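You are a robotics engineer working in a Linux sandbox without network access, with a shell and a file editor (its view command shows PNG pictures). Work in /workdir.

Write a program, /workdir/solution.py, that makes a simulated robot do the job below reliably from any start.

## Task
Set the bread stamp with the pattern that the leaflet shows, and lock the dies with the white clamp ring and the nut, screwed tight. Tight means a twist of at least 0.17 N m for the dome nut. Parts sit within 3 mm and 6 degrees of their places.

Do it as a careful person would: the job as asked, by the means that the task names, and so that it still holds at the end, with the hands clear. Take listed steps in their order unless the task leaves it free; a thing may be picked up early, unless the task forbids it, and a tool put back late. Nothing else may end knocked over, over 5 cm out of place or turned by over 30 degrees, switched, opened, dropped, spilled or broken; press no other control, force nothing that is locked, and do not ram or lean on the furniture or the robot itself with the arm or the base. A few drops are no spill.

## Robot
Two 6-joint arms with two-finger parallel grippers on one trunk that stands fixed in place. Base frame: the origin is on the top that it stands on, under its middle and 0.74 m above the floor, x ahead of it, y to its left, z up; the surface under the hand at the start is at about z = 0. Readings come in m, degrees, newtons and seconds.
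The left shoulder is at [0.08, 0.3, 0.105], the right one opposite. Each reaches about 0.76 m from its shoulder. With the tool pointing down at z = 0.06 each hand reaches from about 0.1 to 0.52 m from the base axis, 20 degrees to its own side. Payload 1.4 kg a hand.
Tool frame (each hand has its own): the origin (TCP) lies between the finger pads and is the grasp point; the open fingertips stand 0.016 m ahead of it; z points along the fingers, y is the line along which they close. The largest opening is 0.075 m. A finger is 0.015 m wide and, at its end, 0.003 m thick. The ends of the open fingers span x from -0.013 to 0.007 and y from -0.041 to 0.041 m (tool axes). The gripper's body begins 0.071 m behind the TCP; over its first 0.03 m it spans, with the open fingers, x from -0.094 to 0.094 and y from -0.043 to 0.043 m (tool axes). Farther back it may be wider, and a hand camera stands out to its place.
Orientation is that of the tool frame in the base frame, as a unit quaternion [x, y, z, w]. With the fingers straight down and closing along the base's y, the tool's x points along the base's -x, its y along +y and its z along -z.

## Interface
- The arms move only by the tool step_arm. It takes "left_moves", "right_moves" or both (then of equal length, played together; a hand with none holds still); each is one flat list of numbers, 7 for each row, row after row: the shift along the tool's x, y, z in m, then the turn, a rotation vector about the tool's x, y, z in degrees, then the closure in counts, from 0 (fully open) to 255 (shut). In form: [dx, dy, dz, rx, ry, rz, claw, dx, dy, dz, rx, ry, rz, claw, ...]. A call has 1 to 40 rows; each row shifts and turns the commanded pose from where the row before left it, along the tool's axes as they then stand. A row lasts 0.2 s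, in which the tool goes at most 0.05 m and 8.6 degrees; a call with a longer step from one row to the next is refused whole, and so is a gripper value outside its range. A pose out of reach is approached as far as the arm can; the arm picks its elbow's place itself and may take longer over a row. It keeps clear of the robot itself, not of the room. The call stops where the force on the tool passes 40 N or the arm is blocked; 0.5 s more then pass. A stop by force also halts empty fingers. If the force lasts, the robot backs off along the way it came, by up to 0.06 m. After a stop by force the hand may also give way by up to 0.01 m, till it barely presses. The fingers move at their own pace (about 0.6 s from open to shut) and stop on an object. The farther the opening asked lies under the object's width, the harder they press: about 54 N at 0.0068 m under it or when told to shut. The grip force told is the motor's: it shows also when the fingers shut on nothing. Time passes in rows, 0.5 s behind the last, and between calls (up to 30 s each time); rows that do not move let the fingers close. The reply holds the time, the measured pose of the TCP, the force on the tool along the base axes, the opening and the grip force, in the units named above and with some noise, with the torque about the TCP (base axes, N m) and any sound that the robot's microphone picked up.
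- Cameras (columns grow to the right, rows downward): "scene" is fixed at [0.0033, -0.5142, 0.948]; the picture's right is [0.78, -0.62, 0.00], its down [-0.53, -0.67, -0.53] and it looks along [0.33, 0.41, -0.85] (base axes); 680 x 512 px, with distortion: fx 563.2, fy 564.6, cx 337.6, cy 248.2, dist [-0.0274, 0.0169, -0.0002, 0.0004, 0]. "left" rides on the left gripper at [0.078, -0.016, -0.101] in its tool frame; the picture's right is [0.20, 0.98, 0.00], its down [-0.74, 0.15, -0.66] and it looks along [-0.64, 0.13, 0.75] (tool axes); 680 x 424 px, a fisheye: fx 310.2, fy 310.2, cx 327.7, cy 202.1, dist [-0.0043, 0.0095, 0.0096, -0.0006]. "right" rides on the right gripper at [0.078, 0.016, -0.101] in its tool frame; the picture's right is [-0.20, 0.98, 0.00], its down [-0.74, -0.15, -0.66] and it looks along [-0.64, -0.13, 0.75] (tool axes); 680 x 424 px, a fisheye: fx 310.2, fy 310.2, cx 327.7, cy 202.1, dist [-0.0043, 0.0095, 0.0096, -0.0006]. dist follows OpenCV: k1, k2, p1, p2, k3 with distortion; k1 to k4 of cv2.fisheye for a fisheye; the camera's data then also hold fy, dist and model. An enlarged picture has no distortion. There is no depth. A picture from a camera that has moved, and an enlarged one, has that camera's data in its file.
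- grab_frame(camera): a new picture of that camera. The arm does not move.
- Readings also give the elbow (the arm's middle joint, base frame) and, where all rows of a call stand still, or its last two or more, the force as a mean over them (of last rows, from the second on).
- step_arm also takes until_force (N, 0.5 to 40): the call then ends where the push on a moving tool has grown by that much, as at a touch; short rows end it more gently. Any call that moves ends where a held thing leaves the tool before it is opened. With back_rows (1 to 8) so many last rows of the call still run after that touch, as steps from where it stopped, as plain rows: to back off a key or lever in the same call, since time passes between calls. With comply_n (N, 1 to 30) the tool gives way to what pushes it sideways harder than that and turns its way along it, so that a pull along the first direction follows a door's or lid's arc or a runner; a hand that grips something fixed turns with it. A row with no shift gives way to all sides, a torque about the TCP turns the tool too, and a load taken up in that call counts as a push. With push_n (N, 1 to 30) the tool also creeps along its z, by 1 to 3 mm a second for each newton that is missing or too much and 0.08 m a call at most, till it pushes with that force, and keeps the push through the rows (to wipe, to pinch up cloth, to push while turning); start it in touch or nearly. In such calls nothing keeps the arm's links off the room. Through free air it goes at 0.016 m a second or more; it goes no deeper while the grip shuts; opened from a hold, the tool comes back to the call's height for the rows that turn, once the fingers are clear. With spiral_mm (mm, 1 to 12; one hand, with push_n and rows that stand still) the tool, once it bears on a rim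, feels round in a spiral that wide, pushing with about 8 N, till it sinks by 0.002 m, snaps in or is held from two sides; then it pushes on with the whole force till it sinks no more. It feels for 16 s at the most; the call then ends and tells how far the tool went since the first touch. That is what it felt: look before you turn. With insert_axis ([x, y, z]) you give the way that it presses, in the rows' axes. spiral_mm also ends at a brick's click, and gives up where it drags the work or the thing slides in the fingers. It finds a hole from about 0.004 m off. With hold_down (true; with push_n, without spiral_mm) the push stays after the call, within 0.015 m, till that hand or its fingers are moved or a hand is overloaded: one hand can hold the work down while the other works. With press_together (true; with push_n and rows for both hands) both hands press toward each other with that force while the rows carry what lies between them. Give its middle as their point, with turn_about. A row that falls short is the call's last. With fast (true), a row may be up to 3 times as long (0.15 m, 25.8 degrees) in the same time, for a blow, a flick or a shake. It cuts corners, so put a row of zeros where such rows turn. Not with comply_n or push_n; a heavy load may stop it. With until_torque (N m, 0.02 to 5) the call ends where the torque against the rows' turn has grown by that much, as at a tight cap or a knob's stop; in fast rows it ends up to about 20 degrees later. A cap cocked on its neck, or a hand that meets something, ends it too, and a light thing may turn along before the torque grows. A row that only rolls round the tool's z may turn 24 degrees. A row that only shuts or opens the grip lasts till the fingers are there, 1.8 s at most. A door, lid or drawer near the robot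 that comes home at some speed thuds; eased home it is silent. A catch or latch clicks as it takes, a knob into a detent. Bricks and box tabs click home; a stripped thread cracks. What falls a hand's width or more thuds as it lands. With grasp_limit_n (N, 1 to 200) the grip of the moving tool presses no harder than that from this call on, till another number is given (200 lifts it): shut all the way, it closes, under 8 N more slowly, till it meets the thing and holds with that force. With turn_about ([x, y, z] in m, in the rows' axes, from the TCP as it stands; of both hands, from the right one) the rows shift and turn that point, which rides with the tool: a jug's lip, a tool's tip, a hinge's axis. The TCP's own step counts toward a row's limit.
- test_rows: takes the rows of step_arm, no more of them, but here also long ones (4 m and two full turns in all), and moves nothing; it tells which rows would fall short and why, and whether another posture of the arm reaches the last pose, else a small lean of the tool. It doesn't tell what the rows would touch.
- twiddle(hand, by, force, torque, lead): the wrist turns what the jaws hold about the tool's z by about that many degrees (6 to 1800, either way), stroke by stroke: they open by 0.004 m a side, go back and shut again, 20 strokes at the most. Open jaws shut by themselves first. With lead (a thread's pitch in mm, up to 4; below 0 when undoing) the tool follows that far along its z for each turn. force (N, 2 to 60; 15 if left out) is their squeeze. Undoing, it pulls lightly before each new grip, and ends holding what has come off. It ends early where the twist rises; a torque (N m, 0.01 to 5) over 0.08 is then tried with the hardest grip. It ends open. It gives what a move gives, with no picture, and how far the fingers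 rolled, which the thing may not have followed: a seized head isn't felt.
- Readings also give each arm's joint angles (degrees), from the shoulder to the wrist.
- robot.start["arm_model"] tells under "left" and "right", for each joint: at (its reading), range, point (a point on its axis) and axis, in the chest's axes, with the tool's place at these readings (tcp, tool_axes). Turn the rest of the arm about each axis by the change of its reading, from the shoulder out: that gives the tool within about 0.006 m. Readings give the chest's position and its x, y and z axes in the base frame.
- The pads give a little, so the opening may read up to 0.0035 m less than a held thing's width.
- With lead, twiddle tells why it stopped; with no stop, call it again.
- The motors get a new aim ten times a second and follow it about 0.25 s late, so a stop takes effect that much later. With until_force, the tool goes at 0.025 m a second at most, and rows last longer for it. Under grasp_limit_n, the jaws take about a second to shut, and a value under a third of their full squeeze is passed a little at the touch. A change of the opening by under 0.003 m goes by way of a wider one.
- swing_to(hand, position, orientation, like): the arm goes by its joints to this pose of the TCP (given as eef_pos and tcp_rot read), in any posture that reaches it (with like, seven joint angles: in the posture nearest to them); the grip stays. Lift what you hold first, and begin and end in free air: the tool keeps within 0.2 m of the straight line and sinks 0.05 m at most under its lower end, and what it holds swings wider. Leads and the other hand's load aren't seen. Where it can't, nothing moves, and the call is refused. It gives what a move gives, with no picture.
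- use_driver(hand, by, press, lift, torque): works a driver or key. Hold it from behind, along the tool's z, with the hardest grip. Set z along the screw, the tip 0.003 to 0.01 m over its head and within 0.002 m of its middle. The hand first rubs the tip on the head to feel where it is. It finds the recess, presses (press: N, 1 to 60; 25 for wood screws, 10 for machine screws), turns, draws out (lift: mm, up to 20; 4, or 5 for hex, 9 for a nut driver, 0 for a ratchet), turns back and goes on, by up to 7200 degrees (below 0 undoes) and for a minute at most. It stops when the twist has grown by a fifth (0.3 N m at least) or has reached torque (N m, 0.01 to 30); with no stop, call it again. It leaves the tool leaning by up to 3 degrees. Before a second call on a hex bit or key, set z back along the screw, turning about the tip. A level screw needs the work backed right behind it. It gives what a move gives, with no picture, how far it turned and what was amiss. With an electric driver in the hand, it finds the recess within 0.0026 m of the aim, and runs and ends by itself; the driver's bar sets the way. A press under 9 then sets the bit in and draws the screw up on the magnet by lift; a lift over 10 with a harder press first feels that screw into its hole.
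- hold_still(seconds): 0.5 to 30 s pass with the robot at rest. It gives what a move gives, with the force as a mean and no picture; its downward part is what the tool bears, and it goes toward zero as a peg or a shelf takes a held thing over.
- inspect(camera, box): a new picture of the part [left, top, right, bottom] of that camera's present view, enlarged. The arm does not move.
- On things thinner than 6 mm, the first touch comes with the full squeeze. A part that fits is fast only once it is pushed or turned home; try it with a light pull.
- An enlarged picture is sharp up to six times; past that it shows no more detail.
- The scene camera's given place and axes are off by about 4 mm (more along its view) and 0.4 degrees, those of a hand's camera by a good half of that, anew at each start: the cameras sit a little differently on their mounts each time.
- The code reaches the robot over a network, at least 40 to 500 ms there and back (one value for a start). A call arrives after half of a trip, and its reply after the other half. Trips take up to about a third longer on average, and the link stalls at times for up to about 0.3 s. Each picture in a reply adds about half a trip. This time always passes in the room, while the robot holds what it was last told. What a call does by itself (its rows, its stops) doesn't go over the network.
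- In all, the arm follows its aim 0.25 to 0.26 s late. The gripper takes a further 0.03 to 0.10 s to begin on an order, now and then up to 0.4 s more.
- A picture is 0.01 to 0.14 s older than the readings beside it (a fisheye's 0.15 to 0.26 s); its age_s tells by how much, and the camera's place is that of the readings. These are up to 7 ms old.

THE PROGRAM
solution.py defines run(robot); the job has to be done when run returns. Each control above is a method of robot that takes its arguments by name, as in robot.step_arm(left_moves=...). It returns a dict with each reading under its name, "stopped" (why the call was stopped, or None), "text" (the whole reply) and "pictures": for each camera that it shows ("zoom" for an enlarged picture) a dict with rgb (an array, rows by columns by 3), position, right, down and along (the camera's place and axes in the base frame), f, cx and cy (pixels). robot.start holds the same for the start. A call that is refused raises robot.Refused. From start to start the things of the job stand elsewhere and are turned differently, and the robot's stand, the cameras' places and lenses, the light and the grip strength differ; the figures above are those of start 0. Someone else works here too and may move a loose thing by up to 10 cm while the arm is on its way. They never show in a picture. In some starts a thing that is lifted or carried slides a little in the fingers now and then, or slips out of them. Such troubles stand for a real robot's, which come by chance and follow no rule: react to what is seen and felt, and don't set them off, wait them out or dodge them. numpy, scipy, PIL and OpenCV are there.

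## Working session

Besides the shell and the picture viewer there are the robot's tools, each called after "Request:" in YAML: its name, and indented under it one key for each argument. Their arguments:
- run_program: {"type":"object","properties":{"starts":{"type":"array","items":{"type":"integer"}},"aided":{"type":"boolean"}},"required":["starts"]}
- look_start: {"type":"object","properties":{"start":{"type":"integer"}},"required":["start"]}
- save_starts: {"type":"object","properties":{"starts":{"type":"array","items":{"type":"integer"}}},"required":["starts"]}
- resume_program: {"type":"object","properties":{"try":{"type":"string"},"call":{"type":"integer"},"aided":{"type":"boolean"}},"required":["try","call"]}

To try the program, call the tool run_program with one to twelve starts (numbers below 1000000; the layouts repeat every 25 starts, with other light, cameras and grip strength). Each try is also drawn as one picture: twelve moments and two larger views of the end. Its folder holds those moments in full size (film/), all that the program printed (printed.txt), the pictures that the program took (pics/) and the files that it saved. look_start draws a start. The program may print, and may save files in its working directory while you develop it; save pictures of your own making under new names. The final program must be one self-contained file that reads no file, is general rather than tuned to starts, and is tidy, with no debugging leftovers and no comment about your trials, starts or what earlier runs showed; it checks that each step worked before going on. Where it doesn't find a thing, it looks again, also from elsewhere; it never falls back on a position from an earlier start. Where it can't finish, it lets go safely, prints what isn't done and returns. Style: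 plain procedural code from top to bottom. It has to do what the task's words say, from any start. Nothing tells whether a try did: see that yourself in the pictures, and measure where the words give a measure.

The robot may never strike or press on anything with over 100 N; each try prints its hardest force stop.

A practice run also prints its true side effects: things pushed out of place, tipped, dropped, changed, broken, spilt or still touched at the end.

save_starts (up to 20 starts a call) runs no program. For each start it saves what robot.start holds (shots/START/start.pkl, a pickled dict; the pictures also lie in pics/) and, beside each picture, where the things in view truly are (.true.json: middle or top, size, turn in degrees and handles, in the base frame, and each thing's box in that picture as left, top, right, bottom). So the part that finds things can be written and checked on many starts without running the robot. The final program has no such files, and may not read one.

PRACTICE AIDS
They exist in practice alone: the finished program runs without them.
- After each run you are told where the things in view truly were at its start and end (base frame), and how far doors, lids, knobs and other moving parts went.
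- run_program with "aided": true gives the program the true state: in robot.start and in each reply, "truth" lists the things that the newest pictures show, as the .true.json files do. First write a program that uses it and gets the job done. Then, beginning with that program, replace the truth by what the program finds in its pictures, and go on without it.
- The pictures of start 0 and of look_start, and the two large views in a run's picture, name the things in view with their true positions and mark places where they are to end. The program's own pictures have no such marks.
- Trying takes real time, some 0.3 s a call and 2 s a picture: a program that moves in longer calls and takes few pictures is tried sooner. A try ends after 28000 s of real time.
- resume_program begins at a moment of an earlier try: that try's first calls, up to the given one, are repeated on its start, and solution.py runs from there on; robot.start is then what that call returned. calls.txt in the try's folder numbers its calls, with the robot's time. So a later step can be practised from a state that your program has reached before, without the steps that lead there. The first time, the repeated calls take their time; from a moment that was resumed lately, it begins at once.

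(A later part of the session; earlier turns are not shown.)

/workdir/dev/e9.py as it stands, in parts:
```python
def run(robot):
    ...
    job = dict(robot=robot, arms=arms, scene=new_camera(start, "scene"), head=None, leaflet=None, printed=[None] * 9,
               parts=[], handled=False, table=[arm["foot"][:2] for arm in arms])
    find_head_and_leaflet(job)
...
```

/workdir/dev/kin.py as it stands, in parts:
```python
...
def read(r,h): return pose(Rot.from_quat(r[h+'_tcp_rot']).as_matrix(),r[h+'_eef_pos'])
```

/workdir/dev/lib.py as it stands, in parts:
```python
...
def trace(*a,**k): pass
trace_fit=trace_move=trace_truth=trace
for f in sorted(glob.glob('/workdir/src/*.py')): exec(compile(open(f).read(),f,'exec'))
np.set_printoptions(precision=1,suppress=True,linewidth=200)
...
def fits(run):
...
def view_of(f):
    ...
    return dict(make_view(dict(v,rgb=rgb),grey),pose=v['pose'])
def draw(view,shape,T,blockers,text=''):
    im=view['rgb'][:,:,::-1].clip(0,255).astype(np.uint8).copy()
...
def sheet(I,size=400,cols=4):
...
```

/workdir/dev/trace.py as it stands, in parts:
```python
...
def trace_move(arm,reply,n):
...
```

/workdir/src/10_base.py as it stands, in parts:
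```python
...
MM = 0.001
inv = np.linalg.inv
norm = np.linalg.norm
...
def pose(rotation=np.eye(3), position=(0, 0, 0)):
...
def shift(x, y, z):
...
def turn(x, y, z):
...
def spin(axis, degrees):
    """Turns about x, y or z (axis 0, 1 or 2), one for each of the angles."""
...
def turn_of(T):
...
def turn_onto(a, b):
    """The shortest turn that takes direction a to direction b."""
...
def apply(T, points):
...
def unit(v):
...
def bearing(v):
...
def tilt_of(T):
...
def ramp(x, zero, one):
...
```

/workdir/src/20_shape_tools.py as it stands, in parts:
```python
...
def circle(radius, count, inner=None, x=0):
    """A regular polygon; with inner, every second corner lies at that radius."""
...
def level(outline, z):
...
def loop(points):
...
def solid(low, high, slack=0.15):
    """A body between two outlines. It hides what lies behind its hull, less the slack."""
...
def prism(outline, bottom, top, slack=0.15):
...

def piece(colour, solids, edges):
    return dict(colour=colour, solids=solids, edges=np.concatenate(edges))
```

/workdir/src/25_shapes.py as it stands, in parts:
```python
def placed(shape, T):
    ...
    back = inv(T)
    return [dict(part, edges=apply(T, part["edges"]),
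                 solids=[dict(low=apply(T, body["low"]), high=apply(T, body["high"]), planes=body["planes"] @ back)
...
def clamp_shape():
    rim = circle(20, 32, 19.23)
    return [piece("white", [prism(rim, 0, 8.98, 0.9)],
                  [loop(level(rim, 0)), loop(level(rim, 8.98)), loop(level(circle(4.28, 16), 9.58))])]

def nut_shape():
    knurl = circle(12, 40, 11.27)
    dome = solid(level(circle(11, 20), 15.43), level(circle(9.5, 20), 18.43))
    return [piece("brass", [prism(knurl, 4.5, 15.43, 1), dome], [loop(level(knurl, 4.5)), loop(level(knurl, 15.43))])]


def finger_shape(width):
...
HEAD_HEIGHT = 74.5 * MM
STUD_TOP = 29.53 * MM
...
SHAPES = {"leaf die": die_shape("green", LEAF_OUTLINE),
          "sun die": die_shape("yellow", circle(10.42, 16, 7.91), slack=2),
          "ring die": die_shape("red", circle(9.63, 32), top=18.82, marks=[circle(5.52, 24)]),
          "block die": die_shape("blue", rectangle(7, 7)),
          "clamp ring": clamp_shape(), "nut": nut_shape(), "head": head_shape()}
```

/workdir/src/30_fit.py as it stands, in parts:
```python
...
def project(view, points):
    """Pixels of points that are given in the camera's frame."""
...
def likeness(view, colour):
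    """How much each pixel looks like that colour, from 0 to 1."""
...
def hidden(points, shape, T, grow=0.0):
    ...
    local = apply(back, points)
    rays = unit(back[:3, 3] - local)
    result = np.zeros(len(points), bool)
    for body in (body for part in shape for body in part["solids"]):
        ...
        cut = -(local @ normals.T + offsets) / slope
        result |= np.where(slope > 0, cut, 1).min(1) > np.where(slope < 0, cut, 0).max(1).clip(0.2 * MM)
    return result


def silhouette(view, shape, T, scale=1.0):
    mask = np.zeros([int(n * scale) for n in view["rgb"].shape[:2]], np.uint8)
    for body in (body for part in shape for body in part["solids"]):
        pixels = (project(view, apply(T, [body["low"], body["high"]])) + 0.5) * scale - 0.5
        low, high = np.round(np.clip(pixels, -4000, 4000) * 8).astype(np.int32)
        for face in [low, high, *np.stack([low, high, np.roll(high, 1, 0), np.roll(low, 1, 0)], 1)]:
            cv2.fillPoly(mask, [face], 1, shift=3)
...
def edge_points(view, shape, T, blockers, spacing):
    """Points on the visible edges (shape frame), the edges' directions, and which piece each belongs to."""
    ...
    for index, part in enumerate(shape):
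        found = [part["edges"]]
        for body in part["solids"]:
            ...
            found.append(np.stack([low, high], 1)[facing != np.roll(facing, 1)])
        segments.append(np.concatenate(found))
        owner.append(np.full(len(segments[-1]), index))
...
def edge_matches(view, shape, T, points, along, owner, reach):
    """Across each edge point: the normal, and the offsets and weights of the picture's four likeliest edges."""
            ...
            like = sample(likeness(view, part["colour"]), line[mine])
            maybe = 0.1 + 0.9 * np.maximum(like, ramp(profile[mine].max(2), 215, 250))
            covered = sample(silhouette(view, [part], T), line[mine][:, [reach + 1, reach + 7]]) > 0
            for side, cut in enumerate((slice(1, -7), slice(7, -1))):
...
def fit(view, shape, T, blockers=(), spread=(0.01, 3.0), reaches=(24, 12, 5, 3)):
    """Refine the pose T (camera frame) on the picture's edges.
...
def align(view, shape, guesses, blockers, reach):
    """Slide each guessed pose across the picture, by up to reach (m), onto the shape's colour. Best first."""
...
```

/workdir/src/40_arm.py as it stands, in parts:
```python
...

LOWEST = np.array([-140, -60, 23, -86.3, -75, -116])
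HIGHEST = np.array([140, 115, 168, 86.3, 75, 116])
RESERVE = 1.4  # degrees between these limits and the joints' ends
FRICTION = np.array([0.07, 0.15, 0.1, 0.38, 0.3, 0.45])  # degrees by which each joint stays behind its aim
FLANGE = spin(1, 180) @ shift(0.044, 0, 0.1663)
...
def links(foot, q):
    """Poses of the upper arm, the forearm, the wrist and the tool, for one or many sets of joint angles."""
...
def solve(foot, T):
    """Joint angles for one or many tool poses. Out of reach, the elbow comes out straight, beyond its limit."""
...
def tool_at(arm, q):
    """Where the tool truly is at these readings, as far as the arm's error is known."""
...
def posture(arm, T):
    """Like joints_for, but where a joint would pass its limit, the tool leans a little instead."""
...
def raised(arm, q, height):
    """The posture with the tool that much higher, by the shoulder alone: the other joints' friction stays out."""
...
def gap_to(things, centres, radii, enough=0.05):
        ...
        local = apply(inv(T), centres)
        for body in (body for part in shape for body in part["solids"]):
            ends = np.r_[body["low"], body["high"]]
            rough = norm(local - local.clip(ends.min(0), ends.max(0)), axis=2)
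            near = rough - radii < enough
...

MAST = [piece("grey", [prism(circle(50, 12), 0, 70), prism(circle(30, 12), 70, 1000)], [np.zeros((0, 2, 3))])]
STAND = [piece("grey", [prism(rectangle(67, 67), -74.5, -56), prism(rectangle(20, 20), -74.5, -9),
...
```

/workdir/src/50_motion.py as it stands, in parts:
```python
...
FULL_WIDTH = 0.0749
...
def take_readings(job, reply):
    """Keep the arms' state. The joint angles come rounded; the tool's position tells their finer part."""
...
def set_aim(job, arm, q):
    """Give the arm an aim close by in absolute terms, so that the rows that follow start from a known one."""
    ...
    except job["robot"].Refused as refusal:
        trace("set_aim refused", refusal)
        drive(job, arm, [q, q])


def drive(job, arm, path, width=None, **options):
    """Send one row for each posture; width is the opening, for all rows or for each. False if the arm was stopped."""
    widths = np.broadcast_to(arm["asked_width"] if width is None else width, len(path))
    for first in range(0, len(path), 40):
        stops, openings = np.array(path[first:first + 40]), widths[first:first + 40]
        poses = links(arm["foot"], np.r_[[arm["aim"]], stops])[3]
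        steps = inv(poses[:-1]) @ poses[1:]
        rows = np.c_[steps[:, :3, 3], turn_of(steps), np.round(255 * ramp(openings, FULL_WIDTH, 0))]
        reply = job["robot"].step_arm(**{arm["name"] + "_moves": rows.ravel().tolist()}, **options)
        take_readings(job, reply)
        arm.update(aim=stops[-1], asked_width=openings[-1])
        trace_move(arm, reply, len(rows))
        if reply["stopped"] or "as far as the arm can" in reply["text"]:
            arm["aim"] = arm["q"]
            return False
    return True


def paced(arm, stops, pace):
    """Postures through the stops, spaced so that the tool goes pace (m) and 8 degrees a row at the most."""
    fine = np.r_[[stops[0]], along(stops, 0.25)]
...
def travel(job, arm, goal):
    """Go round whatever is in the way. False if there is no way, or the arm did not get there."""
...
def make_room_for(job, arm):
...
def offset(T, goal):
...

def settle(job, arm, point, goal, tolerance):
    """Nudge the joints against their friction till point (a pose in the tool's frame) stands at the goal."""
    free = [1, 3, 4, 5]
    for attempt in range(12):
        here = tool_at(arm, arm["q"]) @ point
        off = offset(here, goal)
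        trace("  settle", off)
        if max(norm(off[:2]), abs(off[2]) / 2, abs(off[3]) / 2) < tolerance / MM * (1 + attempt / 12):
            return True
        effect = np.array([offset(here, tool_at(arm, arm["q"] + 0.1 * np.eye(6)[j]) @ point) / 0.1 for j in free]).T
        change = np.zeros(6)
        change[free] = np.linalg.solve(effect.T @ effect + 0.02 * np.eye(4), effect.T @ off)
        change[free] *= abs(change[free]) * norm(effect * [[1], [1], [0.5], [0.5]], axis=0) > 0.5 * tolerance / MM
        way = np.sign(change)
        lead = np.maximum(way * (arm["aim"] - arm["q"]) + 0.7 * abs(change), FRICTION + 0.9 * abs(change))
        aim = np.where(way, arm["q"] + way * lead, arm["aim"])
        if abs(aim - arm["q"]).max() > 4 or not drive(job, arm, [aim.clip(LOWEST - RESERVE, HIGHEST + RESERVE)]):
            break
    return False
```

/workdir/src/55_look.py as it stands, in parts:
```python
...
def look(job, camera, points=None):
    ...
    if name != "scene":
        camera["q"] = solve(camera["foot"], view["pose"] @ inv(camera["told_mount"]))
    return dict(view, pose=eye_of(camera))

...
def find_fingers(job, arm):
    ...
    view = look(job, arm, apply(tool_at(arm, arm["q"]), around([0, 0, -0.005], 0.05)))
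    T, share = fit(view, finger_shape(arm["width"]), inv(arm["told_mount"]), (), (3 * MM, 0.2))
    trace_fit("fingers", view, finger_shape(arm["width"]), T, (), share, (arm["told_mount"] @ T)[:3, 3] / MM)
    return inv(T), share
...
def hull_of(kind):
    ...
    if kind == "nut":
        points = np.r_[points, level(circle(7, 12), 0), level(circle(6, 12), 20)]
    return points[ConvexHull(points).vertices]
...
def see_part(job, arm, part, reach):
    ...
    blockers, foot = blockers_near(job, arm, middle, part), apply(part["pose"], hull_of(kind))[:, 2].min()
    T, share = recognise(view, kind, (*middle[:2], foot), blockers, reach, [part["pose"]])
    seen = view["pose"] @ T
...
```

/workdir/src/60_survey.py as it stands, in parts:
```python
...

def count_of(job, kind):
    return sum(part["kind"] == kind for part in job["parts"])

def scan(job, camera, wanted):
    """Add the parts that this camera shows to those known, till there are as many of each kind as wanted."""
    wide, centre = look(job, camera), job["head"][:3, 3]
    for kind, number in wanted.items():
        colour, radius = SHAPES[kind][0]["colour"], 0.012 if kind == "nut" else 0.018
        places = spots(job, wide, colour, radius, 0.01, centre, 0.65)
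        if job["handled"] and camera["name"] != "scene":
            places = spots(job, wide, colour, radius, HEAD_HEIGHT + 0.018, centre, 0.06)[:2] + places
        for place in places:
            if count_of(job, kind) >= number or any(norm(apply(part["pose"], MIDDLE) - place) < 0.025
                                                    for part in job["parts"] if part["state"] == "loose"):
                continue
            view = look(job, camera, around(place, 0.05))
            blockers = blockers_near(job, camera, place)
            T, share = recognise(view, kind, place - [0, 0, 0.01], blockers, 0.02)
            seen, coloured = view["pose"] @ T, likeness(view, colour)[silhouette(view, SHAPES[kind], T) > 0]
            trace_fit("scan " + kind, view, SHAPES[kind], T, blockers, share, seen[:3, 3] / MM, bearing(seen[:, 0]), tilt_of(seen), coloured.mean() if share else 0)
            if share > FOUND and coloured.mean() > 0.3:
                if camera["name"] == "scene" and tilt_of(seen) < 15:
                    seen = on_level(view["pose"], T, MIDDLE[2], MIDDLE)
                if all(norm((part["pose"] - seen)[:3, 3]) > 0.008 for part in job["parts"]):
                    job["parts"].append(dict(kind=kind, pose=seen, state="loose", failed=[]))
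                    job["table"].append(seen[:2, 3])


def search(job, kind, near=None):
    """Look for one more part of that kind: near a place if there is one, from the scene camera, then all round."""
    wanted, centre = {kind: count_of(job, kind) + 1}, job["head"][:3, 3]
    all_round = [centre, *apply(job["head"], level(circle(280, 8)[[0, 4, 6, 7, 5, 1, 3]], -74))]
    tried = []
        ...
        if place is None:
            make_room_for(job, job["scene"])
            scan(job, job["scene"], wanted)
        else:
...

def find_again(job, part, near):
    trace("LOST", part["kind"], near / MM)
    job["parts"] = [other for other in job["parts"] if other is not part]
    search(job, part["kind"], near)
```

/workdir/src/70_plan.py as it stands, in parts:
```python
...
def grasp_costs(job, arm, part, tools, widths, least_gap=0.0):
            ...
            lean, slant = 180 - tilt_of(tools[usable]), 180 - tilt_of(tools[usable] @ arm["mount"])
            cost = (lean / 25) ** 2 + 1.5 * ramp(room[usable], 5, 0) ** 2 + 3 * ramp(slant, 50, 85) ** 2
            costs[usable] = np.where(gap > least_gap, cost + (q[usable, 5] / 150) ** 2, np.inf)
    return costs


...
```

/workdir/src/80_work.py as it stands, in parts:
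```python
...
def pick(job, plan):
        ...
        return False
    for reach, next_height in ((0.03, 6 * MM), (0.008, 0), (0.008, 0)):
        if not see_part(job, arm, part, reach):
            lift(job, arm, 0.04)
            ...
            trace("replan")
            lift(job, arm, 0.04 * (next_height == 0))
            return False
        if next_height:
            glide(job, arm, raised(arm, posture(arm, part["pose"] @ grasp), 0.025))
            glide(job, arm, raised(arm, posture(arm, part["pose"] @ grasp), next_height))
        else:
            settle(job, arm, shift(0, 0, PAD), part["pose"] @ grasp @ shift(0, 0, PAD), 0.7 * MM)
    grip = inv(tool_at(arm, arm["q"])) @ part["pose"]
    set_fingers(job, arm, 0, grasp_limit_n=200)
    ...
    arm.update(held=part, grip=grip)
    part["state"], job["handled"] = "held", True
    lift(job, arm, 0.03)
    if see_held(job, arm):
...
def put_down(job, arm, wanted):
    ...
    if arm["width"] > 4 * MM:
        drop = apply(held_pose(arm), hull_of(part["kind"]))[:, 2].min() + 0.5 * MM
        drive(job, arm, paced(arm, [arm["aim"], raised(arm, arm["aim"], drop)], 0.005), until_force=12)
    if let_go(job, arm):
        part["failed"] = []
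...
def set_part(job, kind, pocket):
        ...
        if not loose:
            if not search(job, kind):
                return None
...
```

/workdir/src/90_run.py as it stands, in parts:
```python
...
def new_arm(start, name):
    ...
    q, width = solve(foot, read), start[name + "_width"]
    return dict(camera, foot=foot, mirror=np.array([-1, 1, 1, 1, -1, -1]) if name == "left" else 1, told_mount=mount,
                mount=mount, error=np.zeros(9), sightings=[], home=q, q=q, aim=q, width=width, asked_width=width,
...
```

View /workdir/dev/a.jpg

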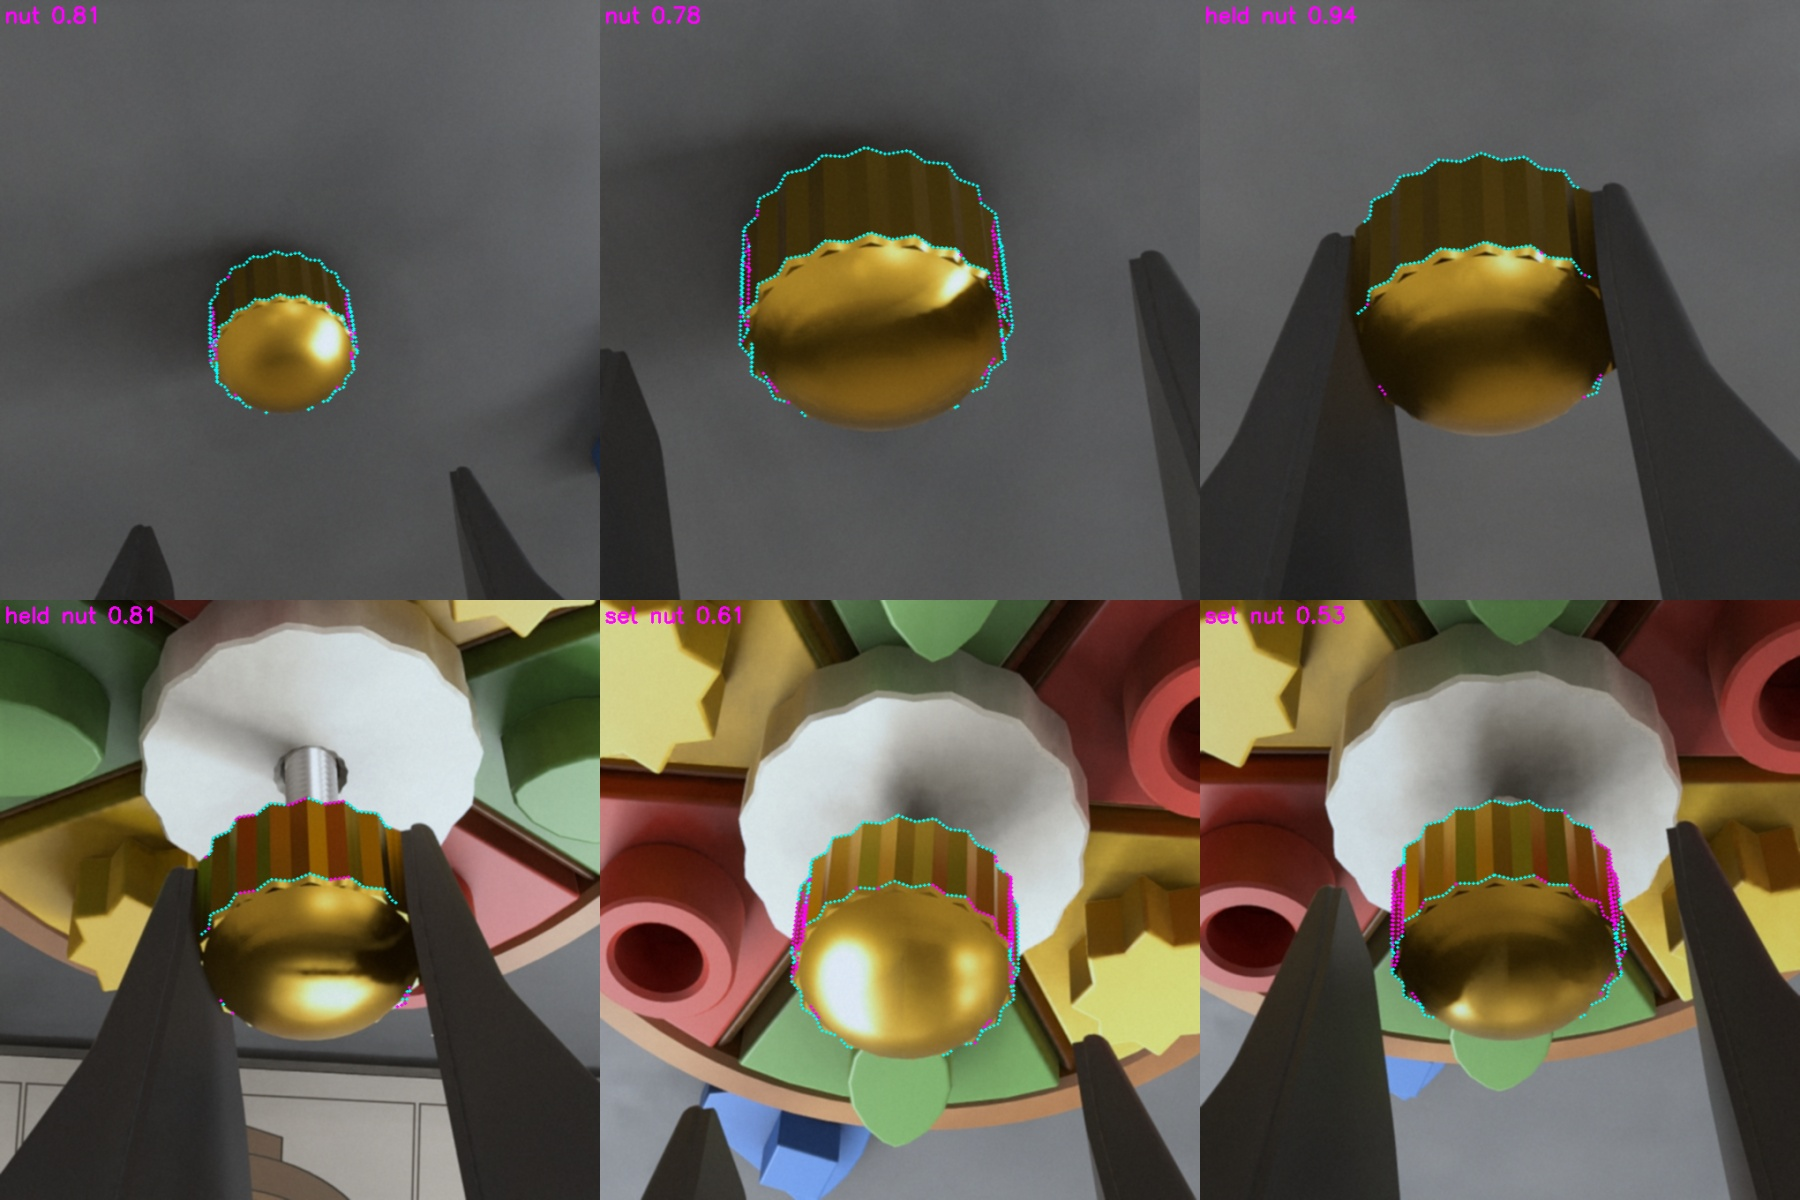

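```bash
cd /workdir && python - <<'E'
def sub(f,a,b):
    s=open('src/'+f).read(); assert s.count(a)==1,(f,a,s.count(a)); open('src/'+f,'w').write(s.replace(a,b))
sub('25_shapes.py','''    dome = solid(level(circle(11, 20), 15.43), level(circle(9.5, 20), 18.43))
    return [piece("brass", [prism(knurl, 4.5, 15.43, 1), dome], [loop(level(knurl, 4.5)), loop(level(knurl, 15.43))])]
''','''    solids = [prism(knurl[::2], 4.5, 15.43, 0.8), solid(level(circle(11, 20), 15.43), level(circle(8, 20), 18.43))]
    dome = shift(0, 0, 15.43 * MM) @ pose(np.diag([11.2, 11.2, 4.57]) * MM)
    return [piece("brass", solids, [loop(level(knurl, 4.5)), loop(level(knurl, 15.43))], [dome])]
''')
sub('25_shapes.py','[prism(rim, 0, 8.98, 0.9)]','[prism(rim[::2], 0, 8.98, 0.6)]')
sub('20_shape_tools.py','''def piece(colour, solids, edges):
    return dict(colour=colour, solids=solids, edges=np.concatenate(edges))
''','''def piece(colour, solids, edges=(), domes=()):
    """A shape is a list of such pieces. A dome is given as the map that makes it out of a ball of radius 1."""
    return dict(colour=colour, solids=solids, edges=np.concatenate([np.zeros((0, 2, 3)), *edges]), domes=domes)
''')
sub('20_shape_tools.py','''edges=apply(T, part["edges"]),''','''edges=apply(T, part["edges"]), domes=[T @ dome for dome in part["domes"]],''')
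s=open('src/40_arm.py').read().replace(", [np.zeros((0, 2, 3))])",")"); open('src/40_arm.py','w').write(s)
sub('30_fit.py','''        segments.append(np.concatenate(found))''','''        for dome in part["domes"]:
            rim = dome @ turn_onto((0, 0, 1), unit(apply(inv(dome), eye)))
            found.append(loop(apply(rim, level(circle(1 / MM, 32), 0))))
        segments.append(np.concatenate(found))''')
sub('30_fit.py','''    rays = unit(back[:3, 3] - local)
''','''    rays, lengths = unit(back[:3, 3] - local), norm(points, axis=1, keepdims=True)
''')
sub('30_fit.py','''np.where(slope > 0, cut, 1).min(1)''','''np.where(slope > 0, cut, lengths).min(1)''')
sub('30_fit.py','''            maybe = 0.1 + 0.9 * np.maximum(like, ramp(profile[mine].max(2), 215, 250))
''','''            maybe = np.maximum(like, ramp(profile[mine].max(2), 215, 250)).clip(0.3 if part["domes"] else 0.1)
''')
E
cd dev && cat > n1.py <<'E'
from lib import *
F=[f for f in fits('013_start102') if 'nut' in f['tag']][1:]
V=[view_of(f) for f in F]
N=SHAPES['nut']; base=[dict(N[0],domes=[])]
Ts=[fit(v,base,f['T'],f['blockers'],(.003,3),(5,3)) for v,f in zip(V,F)]
print([round(float(t[1]),2) for t in Ts])
def res(x):
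    R=[]
    sh=[dict(N[0],edges=np.zeros((0,2,3)),solids=[],domes=[shift(0,0,x[0]*MM)@pose(np.diag([x[1],x[1],x[2]])*MM)],colour='none')]
    for v,f,(T,_) in zip(V,F,Ts):
        P,A,O=edge_points(v,sh,T,f['blockers']+[(base,T,.0009)],4)
        k=P[:,2]>.0175; P,A,O=P[k],A[k],O[k]
        n,off,w=edge_matches(v,sh,T,P,A,O,8)
        out=np.sign(((project(v,apply(T,P))-project(v,apply(T,[0,0,.015])))*n).sum(1))
        o=off[:,0]*out*T[2,3]/v['f']*1000
        R.append([np.median(o[(P[:,2]>a)&(P[:,2]<=b)]) for a,b in((.0175,.018),(.018,.03))])
    return np.array(R)
np.set_printoptions(precision=2)
for x in([15.43,11.2,6],[15.43,11.2,7],[15.43,11.2,8],[15.43,11.4,6.5]):
    R=res(x); print(x,np.nanmedian(R,0),np.nanstd(R,0))
E
python n1.py 2>&1 | grep -v Warn | tail -12
```

```text
            ~~~~~~~~~~~~^^^^^^^^^^^^^^^^
  File "/workdir/src/30_fit.py", line 116, in edge_matches
    profile = sum(sample(view["rgb"], line + k * tangent[:, None]) for k in (-1.5, 0, 1.5)) / 3
              ~~~^^^^^^^^^^^^^^^^^^^^^^^^^^^^^^^^^^^^^^^^^^^^^^^^^^^^^^^^^^^^^^^^^^^^^^^^^^
  File "/workdir/src/30_fit.py", line 116, in <genexpr>
    profile = sum(sample(view["rgb"], line + k * tangent[:, None]) for k in (-1.5, 0, 1.5)) / 3
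                  ~~~~~~^^^^^^^^^^^^^^^^^^^^^^^^^^^^^^^^^^^^^^^^^^
  File "/workdir/src/30_fit.py", line 38, in sample
    return cv2.remap(image, pixels[..., 0], pixels[..., 1], cv2.INTER_LINEAR, borderMode=cv2.BORDER_REPLICATE)
           ~~~~~~~~~^^^^^^^^^^^^^^^^^^^^^^^^^^^^^^^^^^^^^^^^^^^^^^^^^^^^^^^^^^^^^^^^^^^^^^^^^^^^^^^^^^^^^^^^^^
cv2.error: OpenCV(4.12.0) /io/opencv/modules/imgproc/src/imgwarp.cpp:1703: error: (-215:Assertion failed) !_map1.empty() in function 'remap'
Traceback (most recent call last):
  File "<stdin>", line 16, in <module>
  File "<stdin>", line 2, in sub
AssertionError: ('20_shape_tools.py', 'edges=apply(T, part["edges"]),', 0)
```

```bash
cd /workdir && cat > dev/ed.py <<'E'
import glob,re
def sub(a,b):
    hits=[f for f in glob.glob('/workdir/src/*.py') for _ in range(open(f).read().count(a))]
    if len(hits)!=1: print('!! SUB FAILED',len(hits),a[:70]); return
    s=open(hits[0]).read(); open(hits[0],'w').write(s.replace(a,b))
def put(code,name=None):
    """replace a top-level function by code ('' deletes it)"""
    name=name or re.match(r'\s*def (\w+)',code).group(1)
    for f in glob.glob('/workdir/src/*.py'):
        s=open(f).read(); m=re.search(r'^def '+name+r'\(.*?(?=^\S|\Z)',s,re.S|re.M)
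        if m:
            open(f,'w').write(s[:m.start()]+(code.strip('\n')+'\n\n\n' if code else '')+s[m.end():]); return
    print('!! PUT FAILED',name)
E
cd dev && python - <<'E'
from ed import *
sub('''edges=apply(T, part["edges"]),''','''edges=apply(T, part["edges"]), domes=[T @ dome for dome in part["domes"]],''')
s=open('../src/40_arm.py').read().replace(", [np.zeros((0, 2, 3))])",")"); open('../src/40_arm.py','w').write(s)
sub('''        segments.append(np.concatenate(found))''','''        for dome in part["domes"]:
            rim = dome @ turn_onto((0, 0, 1), unit(apply(inv(dome), eye)))
            found.append(loop(apply(rim, level(circle(1 / MM, 32), 0))))
        segments.append(np.concatenate(found))''')
sub('''    rays = unit(back[:3, 3] - local)
''','''    rays, lengths = unit(back[:3, 3] - local), norm(points, axis=1, keepdims=True)
''')
sub('''np.where(slope > 0, cut, 1).min(1)''','''np.where(slope > 0, cut, lengths).min(1)''')
sub('''            maybe = 0.1 + 0.9 * np.maximum(like, ramp(profile[mine].max(2), 215, 250))
''','''            maybe = np.maximum(like, ramp(profile[mine].max(2), 215, 250)).clip(0.3 if part["domes"] else 0.1)
''')
E
python n1.py 2>&1 | grep -v Warn | tail -12
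```

```text
  return _methods._mean(a, axis=axis, dtype=dtype,
  ret = ret.dtype.type(ret / rcount)
[0.8, 0.69, 0.73, 0.62, 0.59, 0.6, 0.56, 0.61, 0.61, 0.66, 0.62, 0.54, 0.63, 0.64, 0.56, 0.52, 0.64, 0.62, 0.54, 0.64, 0.62, 0.52, 0.63]
[15.43, 11.2, 6] [-0.52 -0.43] [0.2  0.32]
[15.43, 11.2, 7] [-0.45  0.1 ] [0.1  0.59]
[15.43, 11.2, 8] [-0.48  0.36] [0.1 0.5]
[15.43, 11.4, 6.5] [-0.59 -0.78] [0.5  0.47]
```

```bash
cd /workdir/dev && cat >> n1.py <<'E'
for x in([15.43,11.2,4.57],[15.43,11.0,5.3],[15.43,10.9,5.6],[16,10.9,4.5],[16,10.9,5]):
    R=res(x); print(x,np.nanmedian(R,0),np.nanstd(R,0))
sheet([draw(V[i],N,Ts[i][0],F[i]['blockers'])[120:540,130:550] for i in (1,3,-2)],500,3)
E
sed -i 's/k=P\[:,2\]>.0175;/k=P[:,2]>.0163;/; s/((.0175,.018),(.018,.03))/((.0163,.017),(.017,.03))/; s/        n,off,w=edge_matches/        if len(P)<3: continue\n        n,off,w=edge_matches/' n1.py; python n1.py 2>&1 | grep '^\['
```

```text
[0.8, 0.69, 0.73, 0.62, 0.59, 0.6, 0.56, 0.61, 0.61, 0.66, 0.62, 0.54, 0.63, 0.64, 0.56, 0.52, 0.64, 0.62, 0.54, 0.64, 0.62, 0.52, 0.63]
[15.43, 11.2, 6] [-0.07 -0.48] [0.19 0.13]
[15.43, 11.2, 7] [ 0.07 -0.22] [0.1  0.43]
[15.43, 11.2, 8] [ 0.08 -0.13] [0.12 0.46]
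[15.43, 11.4, 6.5] [-0.37 -0.61] [0.23 0.31]
[15.43, 11.2, 4.57] [-0.14 -0.06] [0.04 0.28]
[15.43, 11.0, 5.3] [ 0.12 -0.15] [0.1  0.05]
[15.43, 10.9, 5.6] [ 0.25 -0.18] [0.11 0.05]
[16, 10.9, 4.5] [ 0.11 -0.2 ] [0.14 0.11]
[16, 10.9, 5] [ 0.13 -0.37] [0.2  0.14]
```

View /workdir/dev/a.jpg

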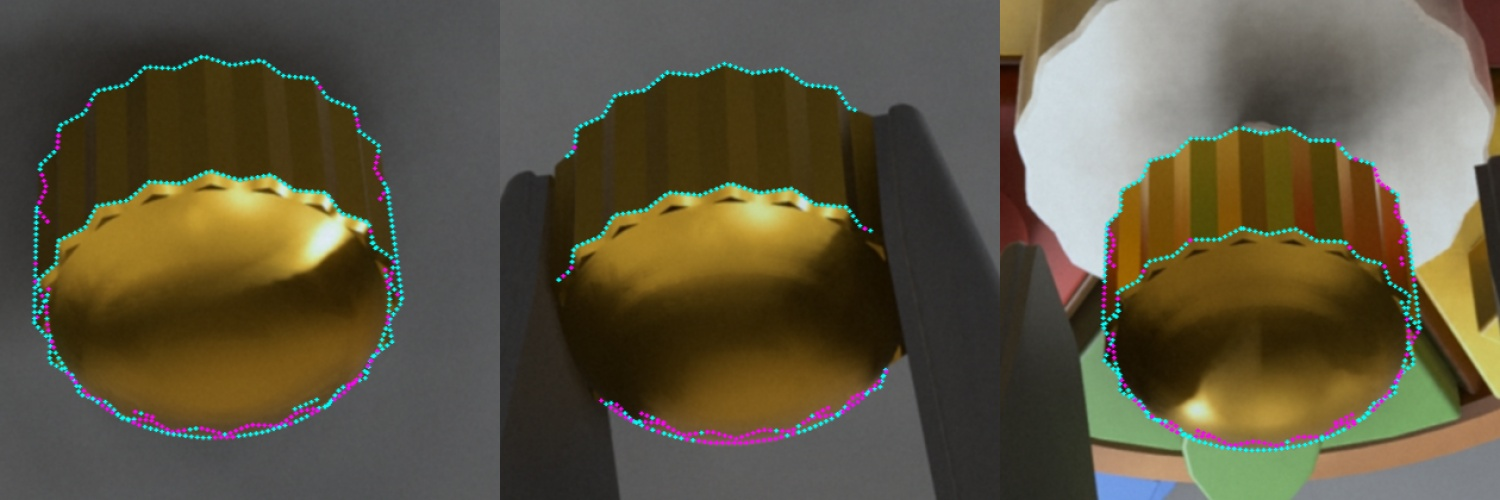

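```bash
cd /workdir/dev && python - <<'E'
from ed import *
put('''def nut_shape():
    knurl = circle(12, 40, 11.27)
    dome = shift(0, 0, 15.43 * MM) @ pose(np.diag([11.05, 11.05, 4.9]) * MM)
    return [piece("brass", [prism(knurl[::2], 4.5, 15.43, 0.7)],
                  [loop(level(knurl, 4.5)), loop(level(knurl, 15.43))], [dome])]
''')
sub('''        for dome in part["domes"]:
            rim = dome @ turn_onto((0, 0, 1), unit(apply(inv(dome), eye)))
            found.append(loop(apply(rim, level(circle(1 / MM, 32), 0))))
''','')
sub('''found = [part["edges"]]''','''found = [part["edges"], *(loop(dome_outline(dome, eye)) for dome in part["domes"])]''')
sub('''.clip(0.2 * MM)
    return result
''','''.clip(0.2 * MM)
    for dome in (inv(dome) for part in shape for dome in part["domes"]):
        starts, ways = apply(dome, local), unit(rays @ dome[:3, :3].T)
        result |= norm(starts - (starts * ways).sum(1, keepdims=True).clip(None, 0) * ways, axis=1) < 0.98
    return result


def dome_outline(dome, eye):
    return apply(dome @ turn_onto((0, 0, 1), unit(apply(inv(dome), eye))), level(circle(1 / MM, 32), 0))
''')
sub('''    for body in (body for part in shape for body in part["solids"]):
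        pixels = (project(view, apply(T, [body["low"], body["high"]])) + 0.5) * scale - 0.5
''','''    bodies = [[body["low"], body["high"]] for part in shape for body in part["solids"]]
    for ends in bodies + [[dome_outline(dome, inv(T)[:3, 3])] * 2 for part in shape for dome in part["domes"]]:
        pixels = (project(view, apply(T, ends)) + 0.5) * scale - 0.5
''')
sub('''level(circle(7, 12), 0), level(circle(6, 12), 20)]''','''level(circle(7, 12), 0), level(circle(9.4, 12), 18), level(circle(4, 12), 20)]''')

# ---- motion
sub('LOWEST = np.array([-140, -60, 23,','LOWEST = np.array([-140, -60, 27,')
sub('FRICTION = np.array([0.07, 0.15, 0.1, 0.38, 0.3, 0.45])','FRICTION = np.array([0.09, 0.3, 0.08, 0.45, 0.42, 0.52])')
sub('''        trace("set_aim refused", refusal)
        drive(job, arm, [q, q])
''','''        trace("set_aim refused", refusal)
        pass
''')
put('''def drive(job, arm, path, width=None, **options):
    """Send one row for each posture, with the fingers set to width if it is given. False if the arm was stopped."""
    if width is not None:
        arm["asked_width"] = width
    claw = round(255 * ramp(arm["asked_width"], FULL_WIDTH, 0))
    for first in range(0, len(path), 40):
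        sent, rows = links(arm["foot"], arm["aim"])[3], []
        for T in links(arm["foot"], np.array(path[first:first + 40]))[3]:
            row = np.r_[(inv(sent) @ T)[:3, 3].round(4), turn_of(inv(sent) @ T).round(2)]
            sent, rows = sent @ shift(*row[:3]) @ turn(*row[3:]), rows + row.tolist() + [claw]
        reply = job["robot"].step_arm(**{arm["name"] + "_moves": rows}, **options)
        take_readings(job, reply)
        arm["aim"] = solve(arm["foot"], sent)
        trace_move(arm, reply, len(rows) // 7)
        if reply["stopped"] or "as far as the arm can" in reply["text"]:
            arm["aim"] = arm["q"]
            set_aim(job, arm, arm["q"].clip(LOWEST - RESERVE / 2, HIGHEST + RESERVE / 2))
            return False
    return True
''')
put('''def eased(arm):
    """An aim that keeps the arm where it is: nearer the middle of the joints' play, so that they do not creep."""
    return arm["q"] + (arm["aim"] - arm["q"]) * [0.4, 0.4, 1, 0.3, 0.3, 0.3]


def glide(job, arm, goal, pace=0.01):
    """A short move straight to the goal."""
    goal = np.where(goal == arm["q"], eased(arm), goal + FRICTION * np.clip((goal - arm["q"]) / 0.3, -1, 1))
    return drive(job, arm, paced(arm, [arm["aim"], goal], pace) + [goal])
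''','glide')
put('''def settle(job, arm, point, goal, tolerance):
    """Nudge the joints against their friction till point (a pose in the tool's frame) stands at the goal."""
    for attempt in range(8):
        here = tool_at(arm, arm["q"]) @ point
        off = offset(here, goal)
        trace("  settle", off)
        if max(norm(off[:2]), abs(off[2]) / 2, abs(off[3]) / 2) < tolerance / MM * (1 + attempt / 8):
            return True
        willing = np.array([0, 1, tool_at(arm, arm["q"])[2, 2] > -0.8, 1, 1, 1])
        effect = np.array([offset(here, tool_at(arm, arm["q"] + step) @ point) / 0.1 for step in np.diag(0.1 * willing)]).T
        change = np.linalg.solve(effect.T @ effect + 0.2 * np.eye(6), effect.T @ off)
        way = np.sign(change) * (abs(change) * norm(effect * [[1], [1], [0.5], [0.5]], axis=0) > 0.5 * tolerance / MM)
        lead = np.clip(way * (arm["aim"] - arm["q"]), 0.7 * FRICTION, 1.5 * FRICTION) + 0.85 * abs(change).clip(0, 2.5)
        aim = np.where(way, arm["q"] + way * lead, eased(arm))
        if not drive(job, arm, [aim.clip(LOWEST - RESERVE, HIGHEST + RESERVE)]):
            break
    return False
''')

# ---- looking
sub('''        camera["q"] = solve(camera["foot"], view["pose"] @ inv(camera["told_mount"]))
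''','''        camera["told_mounts"].append(inv(links(camera["foot"], camera["q"])[3]) @ view["pose"])
        camera["q"] = solve(camera["foot"], view["pose"] @ inv(np.mean(camera["told_mounts"][1:], 0)))
''')
sub('''inv(arm["told_mount"]), (), (3 * MM, 0.2))''','''inv(arm["told_mounts"][-1]), (), (3 * MM, 0.2))''')
sub('''(arm["told_mount"] @ T)''','''(arm["told_mounts"][-1] @ T)''')
sub('''told_mount=mount,''','''told_mounts=[mount],''')
put('''def recognise(job, view, kind, place, blockers, reach, known=()):
    """The pose (camera frame) and share of a part that rests near the place, however it lies there."""
    shape, back = SHAPES[kind], inv(view["pose"])
    upright, *other_ways = resting_poses(kind)
    headings = np.arange(0, PERIOD[kind], PERIOD[kind] / 3) if kind in PERIOD else np.arange(0, 360, 12)
    guesses = align(view, shape, back @ shift(*place) @ spin(2, headings) @ upright, blockers, reach)
    fits = [best_fit(view, shape, [back @ T for T in known] + guesses[:5], blockers)]
    if kind in job["fallen"] and not (fits[0][1] > 0.8 and stands_upright(view["pose"] @ fits[0][0])):
        for way in other_ways:
            guesses = align(view, shape, back @ shift(*place) @ spin(2, np.arange(0, 360, 15)) @ way, blockers, reach)
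            fits.append(best_fit(view, shape, guesses[:3], blockers, spread=(0.01, 8)))
    return max(fits, key=lambda found: (found[1] - 0.25) * len(edge_points(view, shape, found[0], blockers, 6)[0]))
''')
sub('recognise(view, kind, (*middle','recognise(job, view, kind, (*middle')
sub('''    part["state"], job["handled"] = "held", True
''','''    part["state"] = "held"
''')
sub('handled=False','fallen=set(), mirages=[]')
put('''def scan(job, camera, wanted):
    """Add the parts that this camera shows to those known, till there are as many of each kind as wanted."""
    wide, centre = look(job, camera), job["head"][:3, 3]
    for kind in missing(job, wanted):
        shape, radius = SHAPES[kind], 0.012 if kind == "nut" else 0.018
        places = spots(job, wide, shape[0]["colour"], radius, 0.01, centre, 0.65)
        if kind in job["fallen"] and camera is not job["scene"]:
            places = spots(job, wide, shape[0]["colour"], radius, HEAD_HEIGHT + 0.018, centre, 0.06)[:2] + places
        for place in places:
            taken = [apply(part["pose"], MIDDLE) for part in job["parts"] if part["state"] == "loose"]
            if kind not in missing(job, wanted) or any(norm(place - other) < 0.025 for other in taken):
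                continue
            view = look(job, camera, around(place, 0.05))
            blockers = blockers_near(job, camera, place)
            T, share = recognise(job, view, kind, place - [0, 0, 0.01], blockers, 0.02)
            seen, coloured = view["pose"] @ T, likeness(view, shape[0]["colour"])[silhouette(view, shape, T) > 0]
            visible, whole = (len(edge_points(view, shape, T, things, 6)[0]) for things in (blockers, ()))
            trace_fit("scan " + kind, view, shape, T, blockers, share, seen[:3, 3] / MM, bearing(seen[:, 0]), tilt_of(seen), coloured.mean() if share else 0, visible, whole)
            if share < FOUND or coloured.mean() < 0.3 or visible < 0.45 * whole:
                continue
            if tilt_of(seen) < 6 and abs(seen[2, 3]) < 0.035 * T[2, 3]:
                seen = on_level(view["pose"], T, MIDDLE[2], MIDDLE)
            elif kind not in job["fallen"]:
                continue
            known = [part["pose"] for part in job["parts"]] + job["mirages"] * (camera is job["scene"])
            if all(norm((other - seen)[:3, 3]) > 0.008 for other in known):
                job["parts"].append(dict(kind=kind, pose=seen, state="loose", failed=[]))
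                job["table"].append(seen[:2, 3])
''')
put('''def missing(job, wanted):
    return [kind for kind, number in wanted.items() if sum(part["kind"] == kind for part in job["parts"]) < number]
''','count_of')
put('''def search(job, wanted, near=None):
    """Look till as many parts are known as wanted: near a place if there is one, from afar, and then all round."""
    all_round = [job["head"][:3, 3], *apply(job["head"], level(circle(280, 8)[[0, 4, 6, 7, 5, 1, 3]], -74))]
    close_by, tried = [near] * (near is not None), []
    for step in close_by + [job["scene"]] + close_by * 2 + job["arms"] + all_round:
        if not missing(job, wanted):
            return True
        if isinstance(step, dict):
            make_room_for(job, job["scene"])
            scan(job, step, wanted)
        elif go_and_face(job, nearest_arm(job, step), step, 0.27, avoid=tried[-2:]):
            tried.append(nearest_arm(job, step)["q"])
            scan(job, nearest_arm(job, step), wanted)
    return not missing(job, wanted)


def find_another(job, kind, near=None):
    return search(job, {kind: 1 + sum(part["kind"] == kind for part in job["parts"])}, near)
''')
put('''def find_again(job, part, near):
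    """The part is not where it was thought to be; from now on, its kind may also be found fallen over."""
    trace("LOST", part["kind"], near / MM)
    job["parts"] = [other for other in job["parts"] if other is not part]
    job["mirages"].append(part["pose"])
    job["fallen"].add(part["kind"])
    find_another(job, part["kind"], near)
''')
sub('if not search(job, kind):','if not find_another(job, kind):')
sub('''    make_room_for(job, job["scene"])
    scan(job, job["scene"], {**''','''    search(job, {**''')

# ---- planning
sub('''            cost = (lean / 25) ** 2 + 1.5 * ramp(room[usable], 5, 0) ** 2 + 3 * ramp(slant, 50, 85) ** 2
            costs[usable] = np.where(gap > least_gap, cost + (q[usable, 5] / 150) ** 2, np.inf)
''','''            cost = (lean / 25) ** 2 + 1.5 * ramp(room[usable], 5, 0) ** 2 + 3 * ramp(slant, 50, 85) ** 2
            cost += 3 * ramp(q[usable, 2], 62, 27) ** 2 + (q[usable, 5] / 150) ** 2
            costs[usable] = np.where(gap > least_gap, cost, np.inf)
''')

# ---- work
sub('''    for reach, next_height in ((0.03, 6 * MM), (0.008, 0), (0.008, 0)):
''','''    for reach, heights in ((0.03, (25 * MM, 7 * MM)), (0.008, ())):
''')
sub('''            lift(job, arm, 0.04 * (next_height == 0))
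            return False
        if next_height:
            glide(job, arm, raised(arm, posture(arm, part["pose"] @ grasp), 0.025))
            glide(job, arm, raised(arm, posture(arm, part["pose"] @ grasp), next_height))
        else:
            settle(job, arm, shift(0, 0, PAD), part["pose"] @ grasp @ shift(0, 0, PAD), 0.7 * MM)
''','''            lift(job, arm, 0.04 * (not heights))
            return False
        for height in heights:
            glide(job, arm, raised(arm, posture(arm, part["pose"] @ grasp), height))
    pads = shift(0, 0, PAD)
    settle(job, arm, pads, tool_at(arm, raised(arm, posture(arm, part["pose"] @ grasp), 6 * MM)) @ pads, 1.2 * MM)
    lift(job, arm, (part["pose"] @ grasp @ pads - tool_at(arm, arm["q"]) @ pads)[2, 3])
    trace("  at grasp", offset(tool_at(arm, arm["q"]) @ pads, part["pose"] @ grasp @ pads))
''')
sub('''        drop = apply(held_pose(arm), hull_of(part["kind"]))[:, 2].min() + 0.5 * MM
        drive(job, arm, paced(arm, [arm["aim"], raised(arm, arm["aim"], drop)], 0.005), until_force=12)
''','''        height = apply(held_pose(arm), hull_of(part["kind"]))[:, 2].min()
        glide(job, arm, raised(arm, arm["q"], -height - 2 * MM), 0.005)
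''')
put('','line_up')
put('''def lower_onto(job, arm, head, seat):
    """Lower the held part to its seat. If it does not get there, raise it again and return False."""
    height = (inv(head @ seat) @ held_pose(arm))[2, 3]
    glide(job, arm, raised(arm, arm["q"], -height - 1.5 * MM), 0.004)
    seen = see_head(job, arm, learn=False)
    left = inv((head if seen is None else seen) @ seat) @ held_pose(arm)
    trace("  down", left[:3, 3] / MM, turn_of(left), arm["force"], "tool", (arm["grip"] @ inv(left))[:3, :3] @ left[:3, 3] / MM)
    if left[2, 3] < (2.5 if arm["held"]["kind"] in PERIOD else 1.8) * MM:
        return True
    lift(job, arm, height - (inv(head @ seat) @ held_pose(arm))[2, 3])
    return False


def insert(job, arm, seats):
    """Line the held part up just over a seat and lower it. If that fails, it ends held clear of the head."""
    entry, hover = (STUD_TOP - 1 * MM, STUD_TOP + 4 * MM) if arm["held"]["kind"] in PERIOD else (6 * MM, 12.5 * MM)
    head, asides = job["head"], [(0, 0), (0, 0), *circle(1, 4) * MM]
    for attempt in range(20):
        costs = lenient_costs(job, arm, arm["held"], job["head"] @ seats @ inv(arm["grip"]), arm["width"] + 6 * MM)
        if np.isinf(costs.min()) or not asides:
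            break
        q = posture(arm, head @ shift(*asides[0], entry - seats[0, 2, 3]) @ seats @ inv(arm["grip"]))
        best = np.argmin(costs + abs(q - arm["q"]).max(1) * (0.3 if attempt else 0.003))
        over = raised(arm, q[best], hover - entry)
        goal = tool_at(arm, over) @ arm["grip"]
        off, lean = offset(held_pose(arm), goal), tilt_of(inv(goal) @ held_pose(arm))
        trace("  off", off, lean)
        if not attempt or norm(off[:2]) > 8 or max(lean, abs(off[3])) > 10:
            if not travel(job, arm, raised(arm, q[best], 0.042 - entry)):
                break
        elif abs(off[2]) > 8 or lean > 2.5:
            glide(job, arm, raised(arm, over, 1.5 * MM))
        elif settle(job, arm, arm["grip"], goal, 0.55 * MM) and norm(off[:2]) < 3:
            if lower_onto(job, arm, head, seats[best]):
                return arm["width"] > 4 * MM
            asides.pop(0)
        head = see_head(job, arm) if see_held(job, arm) else None
        if head is None:
            break
    lift(job, arm, 0.02)
    return False
''')
E
python n1.py 2>&1 | grep '^\[' | head -1; cat p1.py; time python p1.py 3 2>&1 | cut -c1-200
```

```text
!! PUT FAILED lower_onto
from lib import *
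d4=float(sys.argv[1]); X=[]
for s in range(25):
    job=true_job(s); out=[]; t0=time.time(); X+=[p['pose'][:2,3] for p in job['parts']]
    c=[int(clearance(job,a,along([a['q'],a['q'],PARKED],3),.075).min()*1000) for a in job['arms']]; n=len(job['parts'])
    for a in job['arms']:
        a['error'][3]=d4; a['error'][6:]=(links(a['foot'],a['q'])[3]-tool_at(a,a['q']))[:3,3]*1000
    for kind,k in [('leaf die',0),('leaf die',3),('sun die',1),('sun die',4),('ring die',2),('ring die',5),('clamp ring',None),('nut',None)]:
        P=[p for p in job['parts'] if p['kind']==kind and p['state']=='loose']; S=seats_for(kind,k); o=''
        if not P: out.append('?'); continue
        for i in range(4):
            pl=min((plan_transfer(job,p,S) for p in P),key=lambda p:p['cost']); part=pl['part']
            if not np.isfinite(pl['cost']): o+='XXX'; break
            o+=pl['arm']['name'][0].upper()+str(int(round(180-tilt_of(pl['grasp']))))
            if pl['stop'] is None: break
            part['pose']=pl['stop']
        part.update(state='set',pose=job['head']@(shift(0,0,.0085) if kind=='clamp ring' else S[0])); out.append(o)
    st=plan_stroke(job,part)
    print(s,n,c,' '.join(out),'|',st and (st[0]['name'][0],(len(st[1])-1)*7.5,int(round(180-tilt_of(st[1][0])))),round(time.time()-t0))
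print(np.min(X,0)*100,np.max(X,0)*100)
0 10 [50, 50] R0 R20 R10 L10R0 R10 R30 L0R5 R5 | ('r', 180.0, 5) 23
1 10 [50, 13] R5 L5 R0 L30 R5 R0 L5 R5 | ('r', 180.0, 0) 10
2 10 [50, 50] R0 R15 R0 R0 R10 L10R0 L0R5 R5 | ('r', 180.0, 5) 17
3 10 [50, 50] R0 L10R0 R0 L0R0 R0 R15 R5 R0 | ('r', 180.0, 0) 18
4 10 [50, 50] R0 L15 R0 R0 R0 L0R0 R0 R0 | ('r', 180.0, 0) 11
5 10 [3, 50] R15 L20 R15 R0 R20 L0R10 R5 R54 | ('r', 135.0, 20) 16
6 10 [50, 45] R0 R0 R0 R10 R0 R5 R0 R0 | ('r', 180.0, 0) 3
7 10 [0, 50] L5 L55L0 L0 R15 L0 L5 L0 L40 | ('l', 180.0, 0) 16
8 10 [10, 50] R15 L20 R15 R10 L25 R10 R20 R15 | ('r', 135.0, 20) 11
9 10 [8, 50] R10 R10 R25 L0R0 R20 L0R10 L0R5 R10 | ('r', 135.0, 20) 19
10 10 [1, 50] R0 R10 R0 L10 R0 R0 L0 R0 | ('r', 180.0, 0) 4
11 10 [50, 50] R0 L15 R0 R10 R0 L0R0 L15 R0 | ('r', 180.0, 0) 10
12 10 [50, 50] R0 R5 L0R5 L15 R10 L5 R5 R5 | ('r', 180.0, 0) 14
13 10 [28, 50] L0 R10 L0 R0 L0 L0 L0 R10 | ('l', 180.0, 0) 4
14 10 [50, 50] R0 L5 R5 R0 R10 R0 R15 R5 | ('r', 180.0, 0) 7
15 10 [50, 50] R0 R5 R5 L35 R0 L25R0 L0R5 R10 | ('r', 180.0, 5) 15
16 10 [50, 50] R10 L15 R15 R20L15 R15 L10 L15 R10 | ('r', 120.0, 15) 9
17 10 [24, 50] R0 L10 R10 R0 L5 R15 R5 R5 | ('r', 180.0, 5) 9
18 10 [50, 50] R5 R5 R5 L10 R5 R10 L0R10 R15 | ('r', 165.0, 10) 8
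19 10 [50, 50] R10 R20 R10 L15 L20 R10 L15 R10 | ('r', 120.0, 15) 5
20 10 [50, 50] R10 L5 R15 L15 R15 L10 L15 R10 | ('r', 120.0, 15) 5
21 10 [50, 4] R5 L35 R0 L20 R5 L0 L20 R10 | ('r', 180.0, 0) 13
22 10 [50, 50] R5 R5 R10 L20 R10 L0R0 L0R10 R15 | ('r', 165.0, 10) 11
23 10 [50, 50] R0 R0 R0 R0 R0 L15 R0 R0 | ('r', 180.0, 0) 3
24 10 [50, 50] R0 R0 R0 R20 R0 R0 L0R0 R0 | ('r', 180.0, 0) 6
[  4.2 -54.1] [76.2 39.5]
real	4m30.069s
user	5m23.234s
sys	0m0.164s
```

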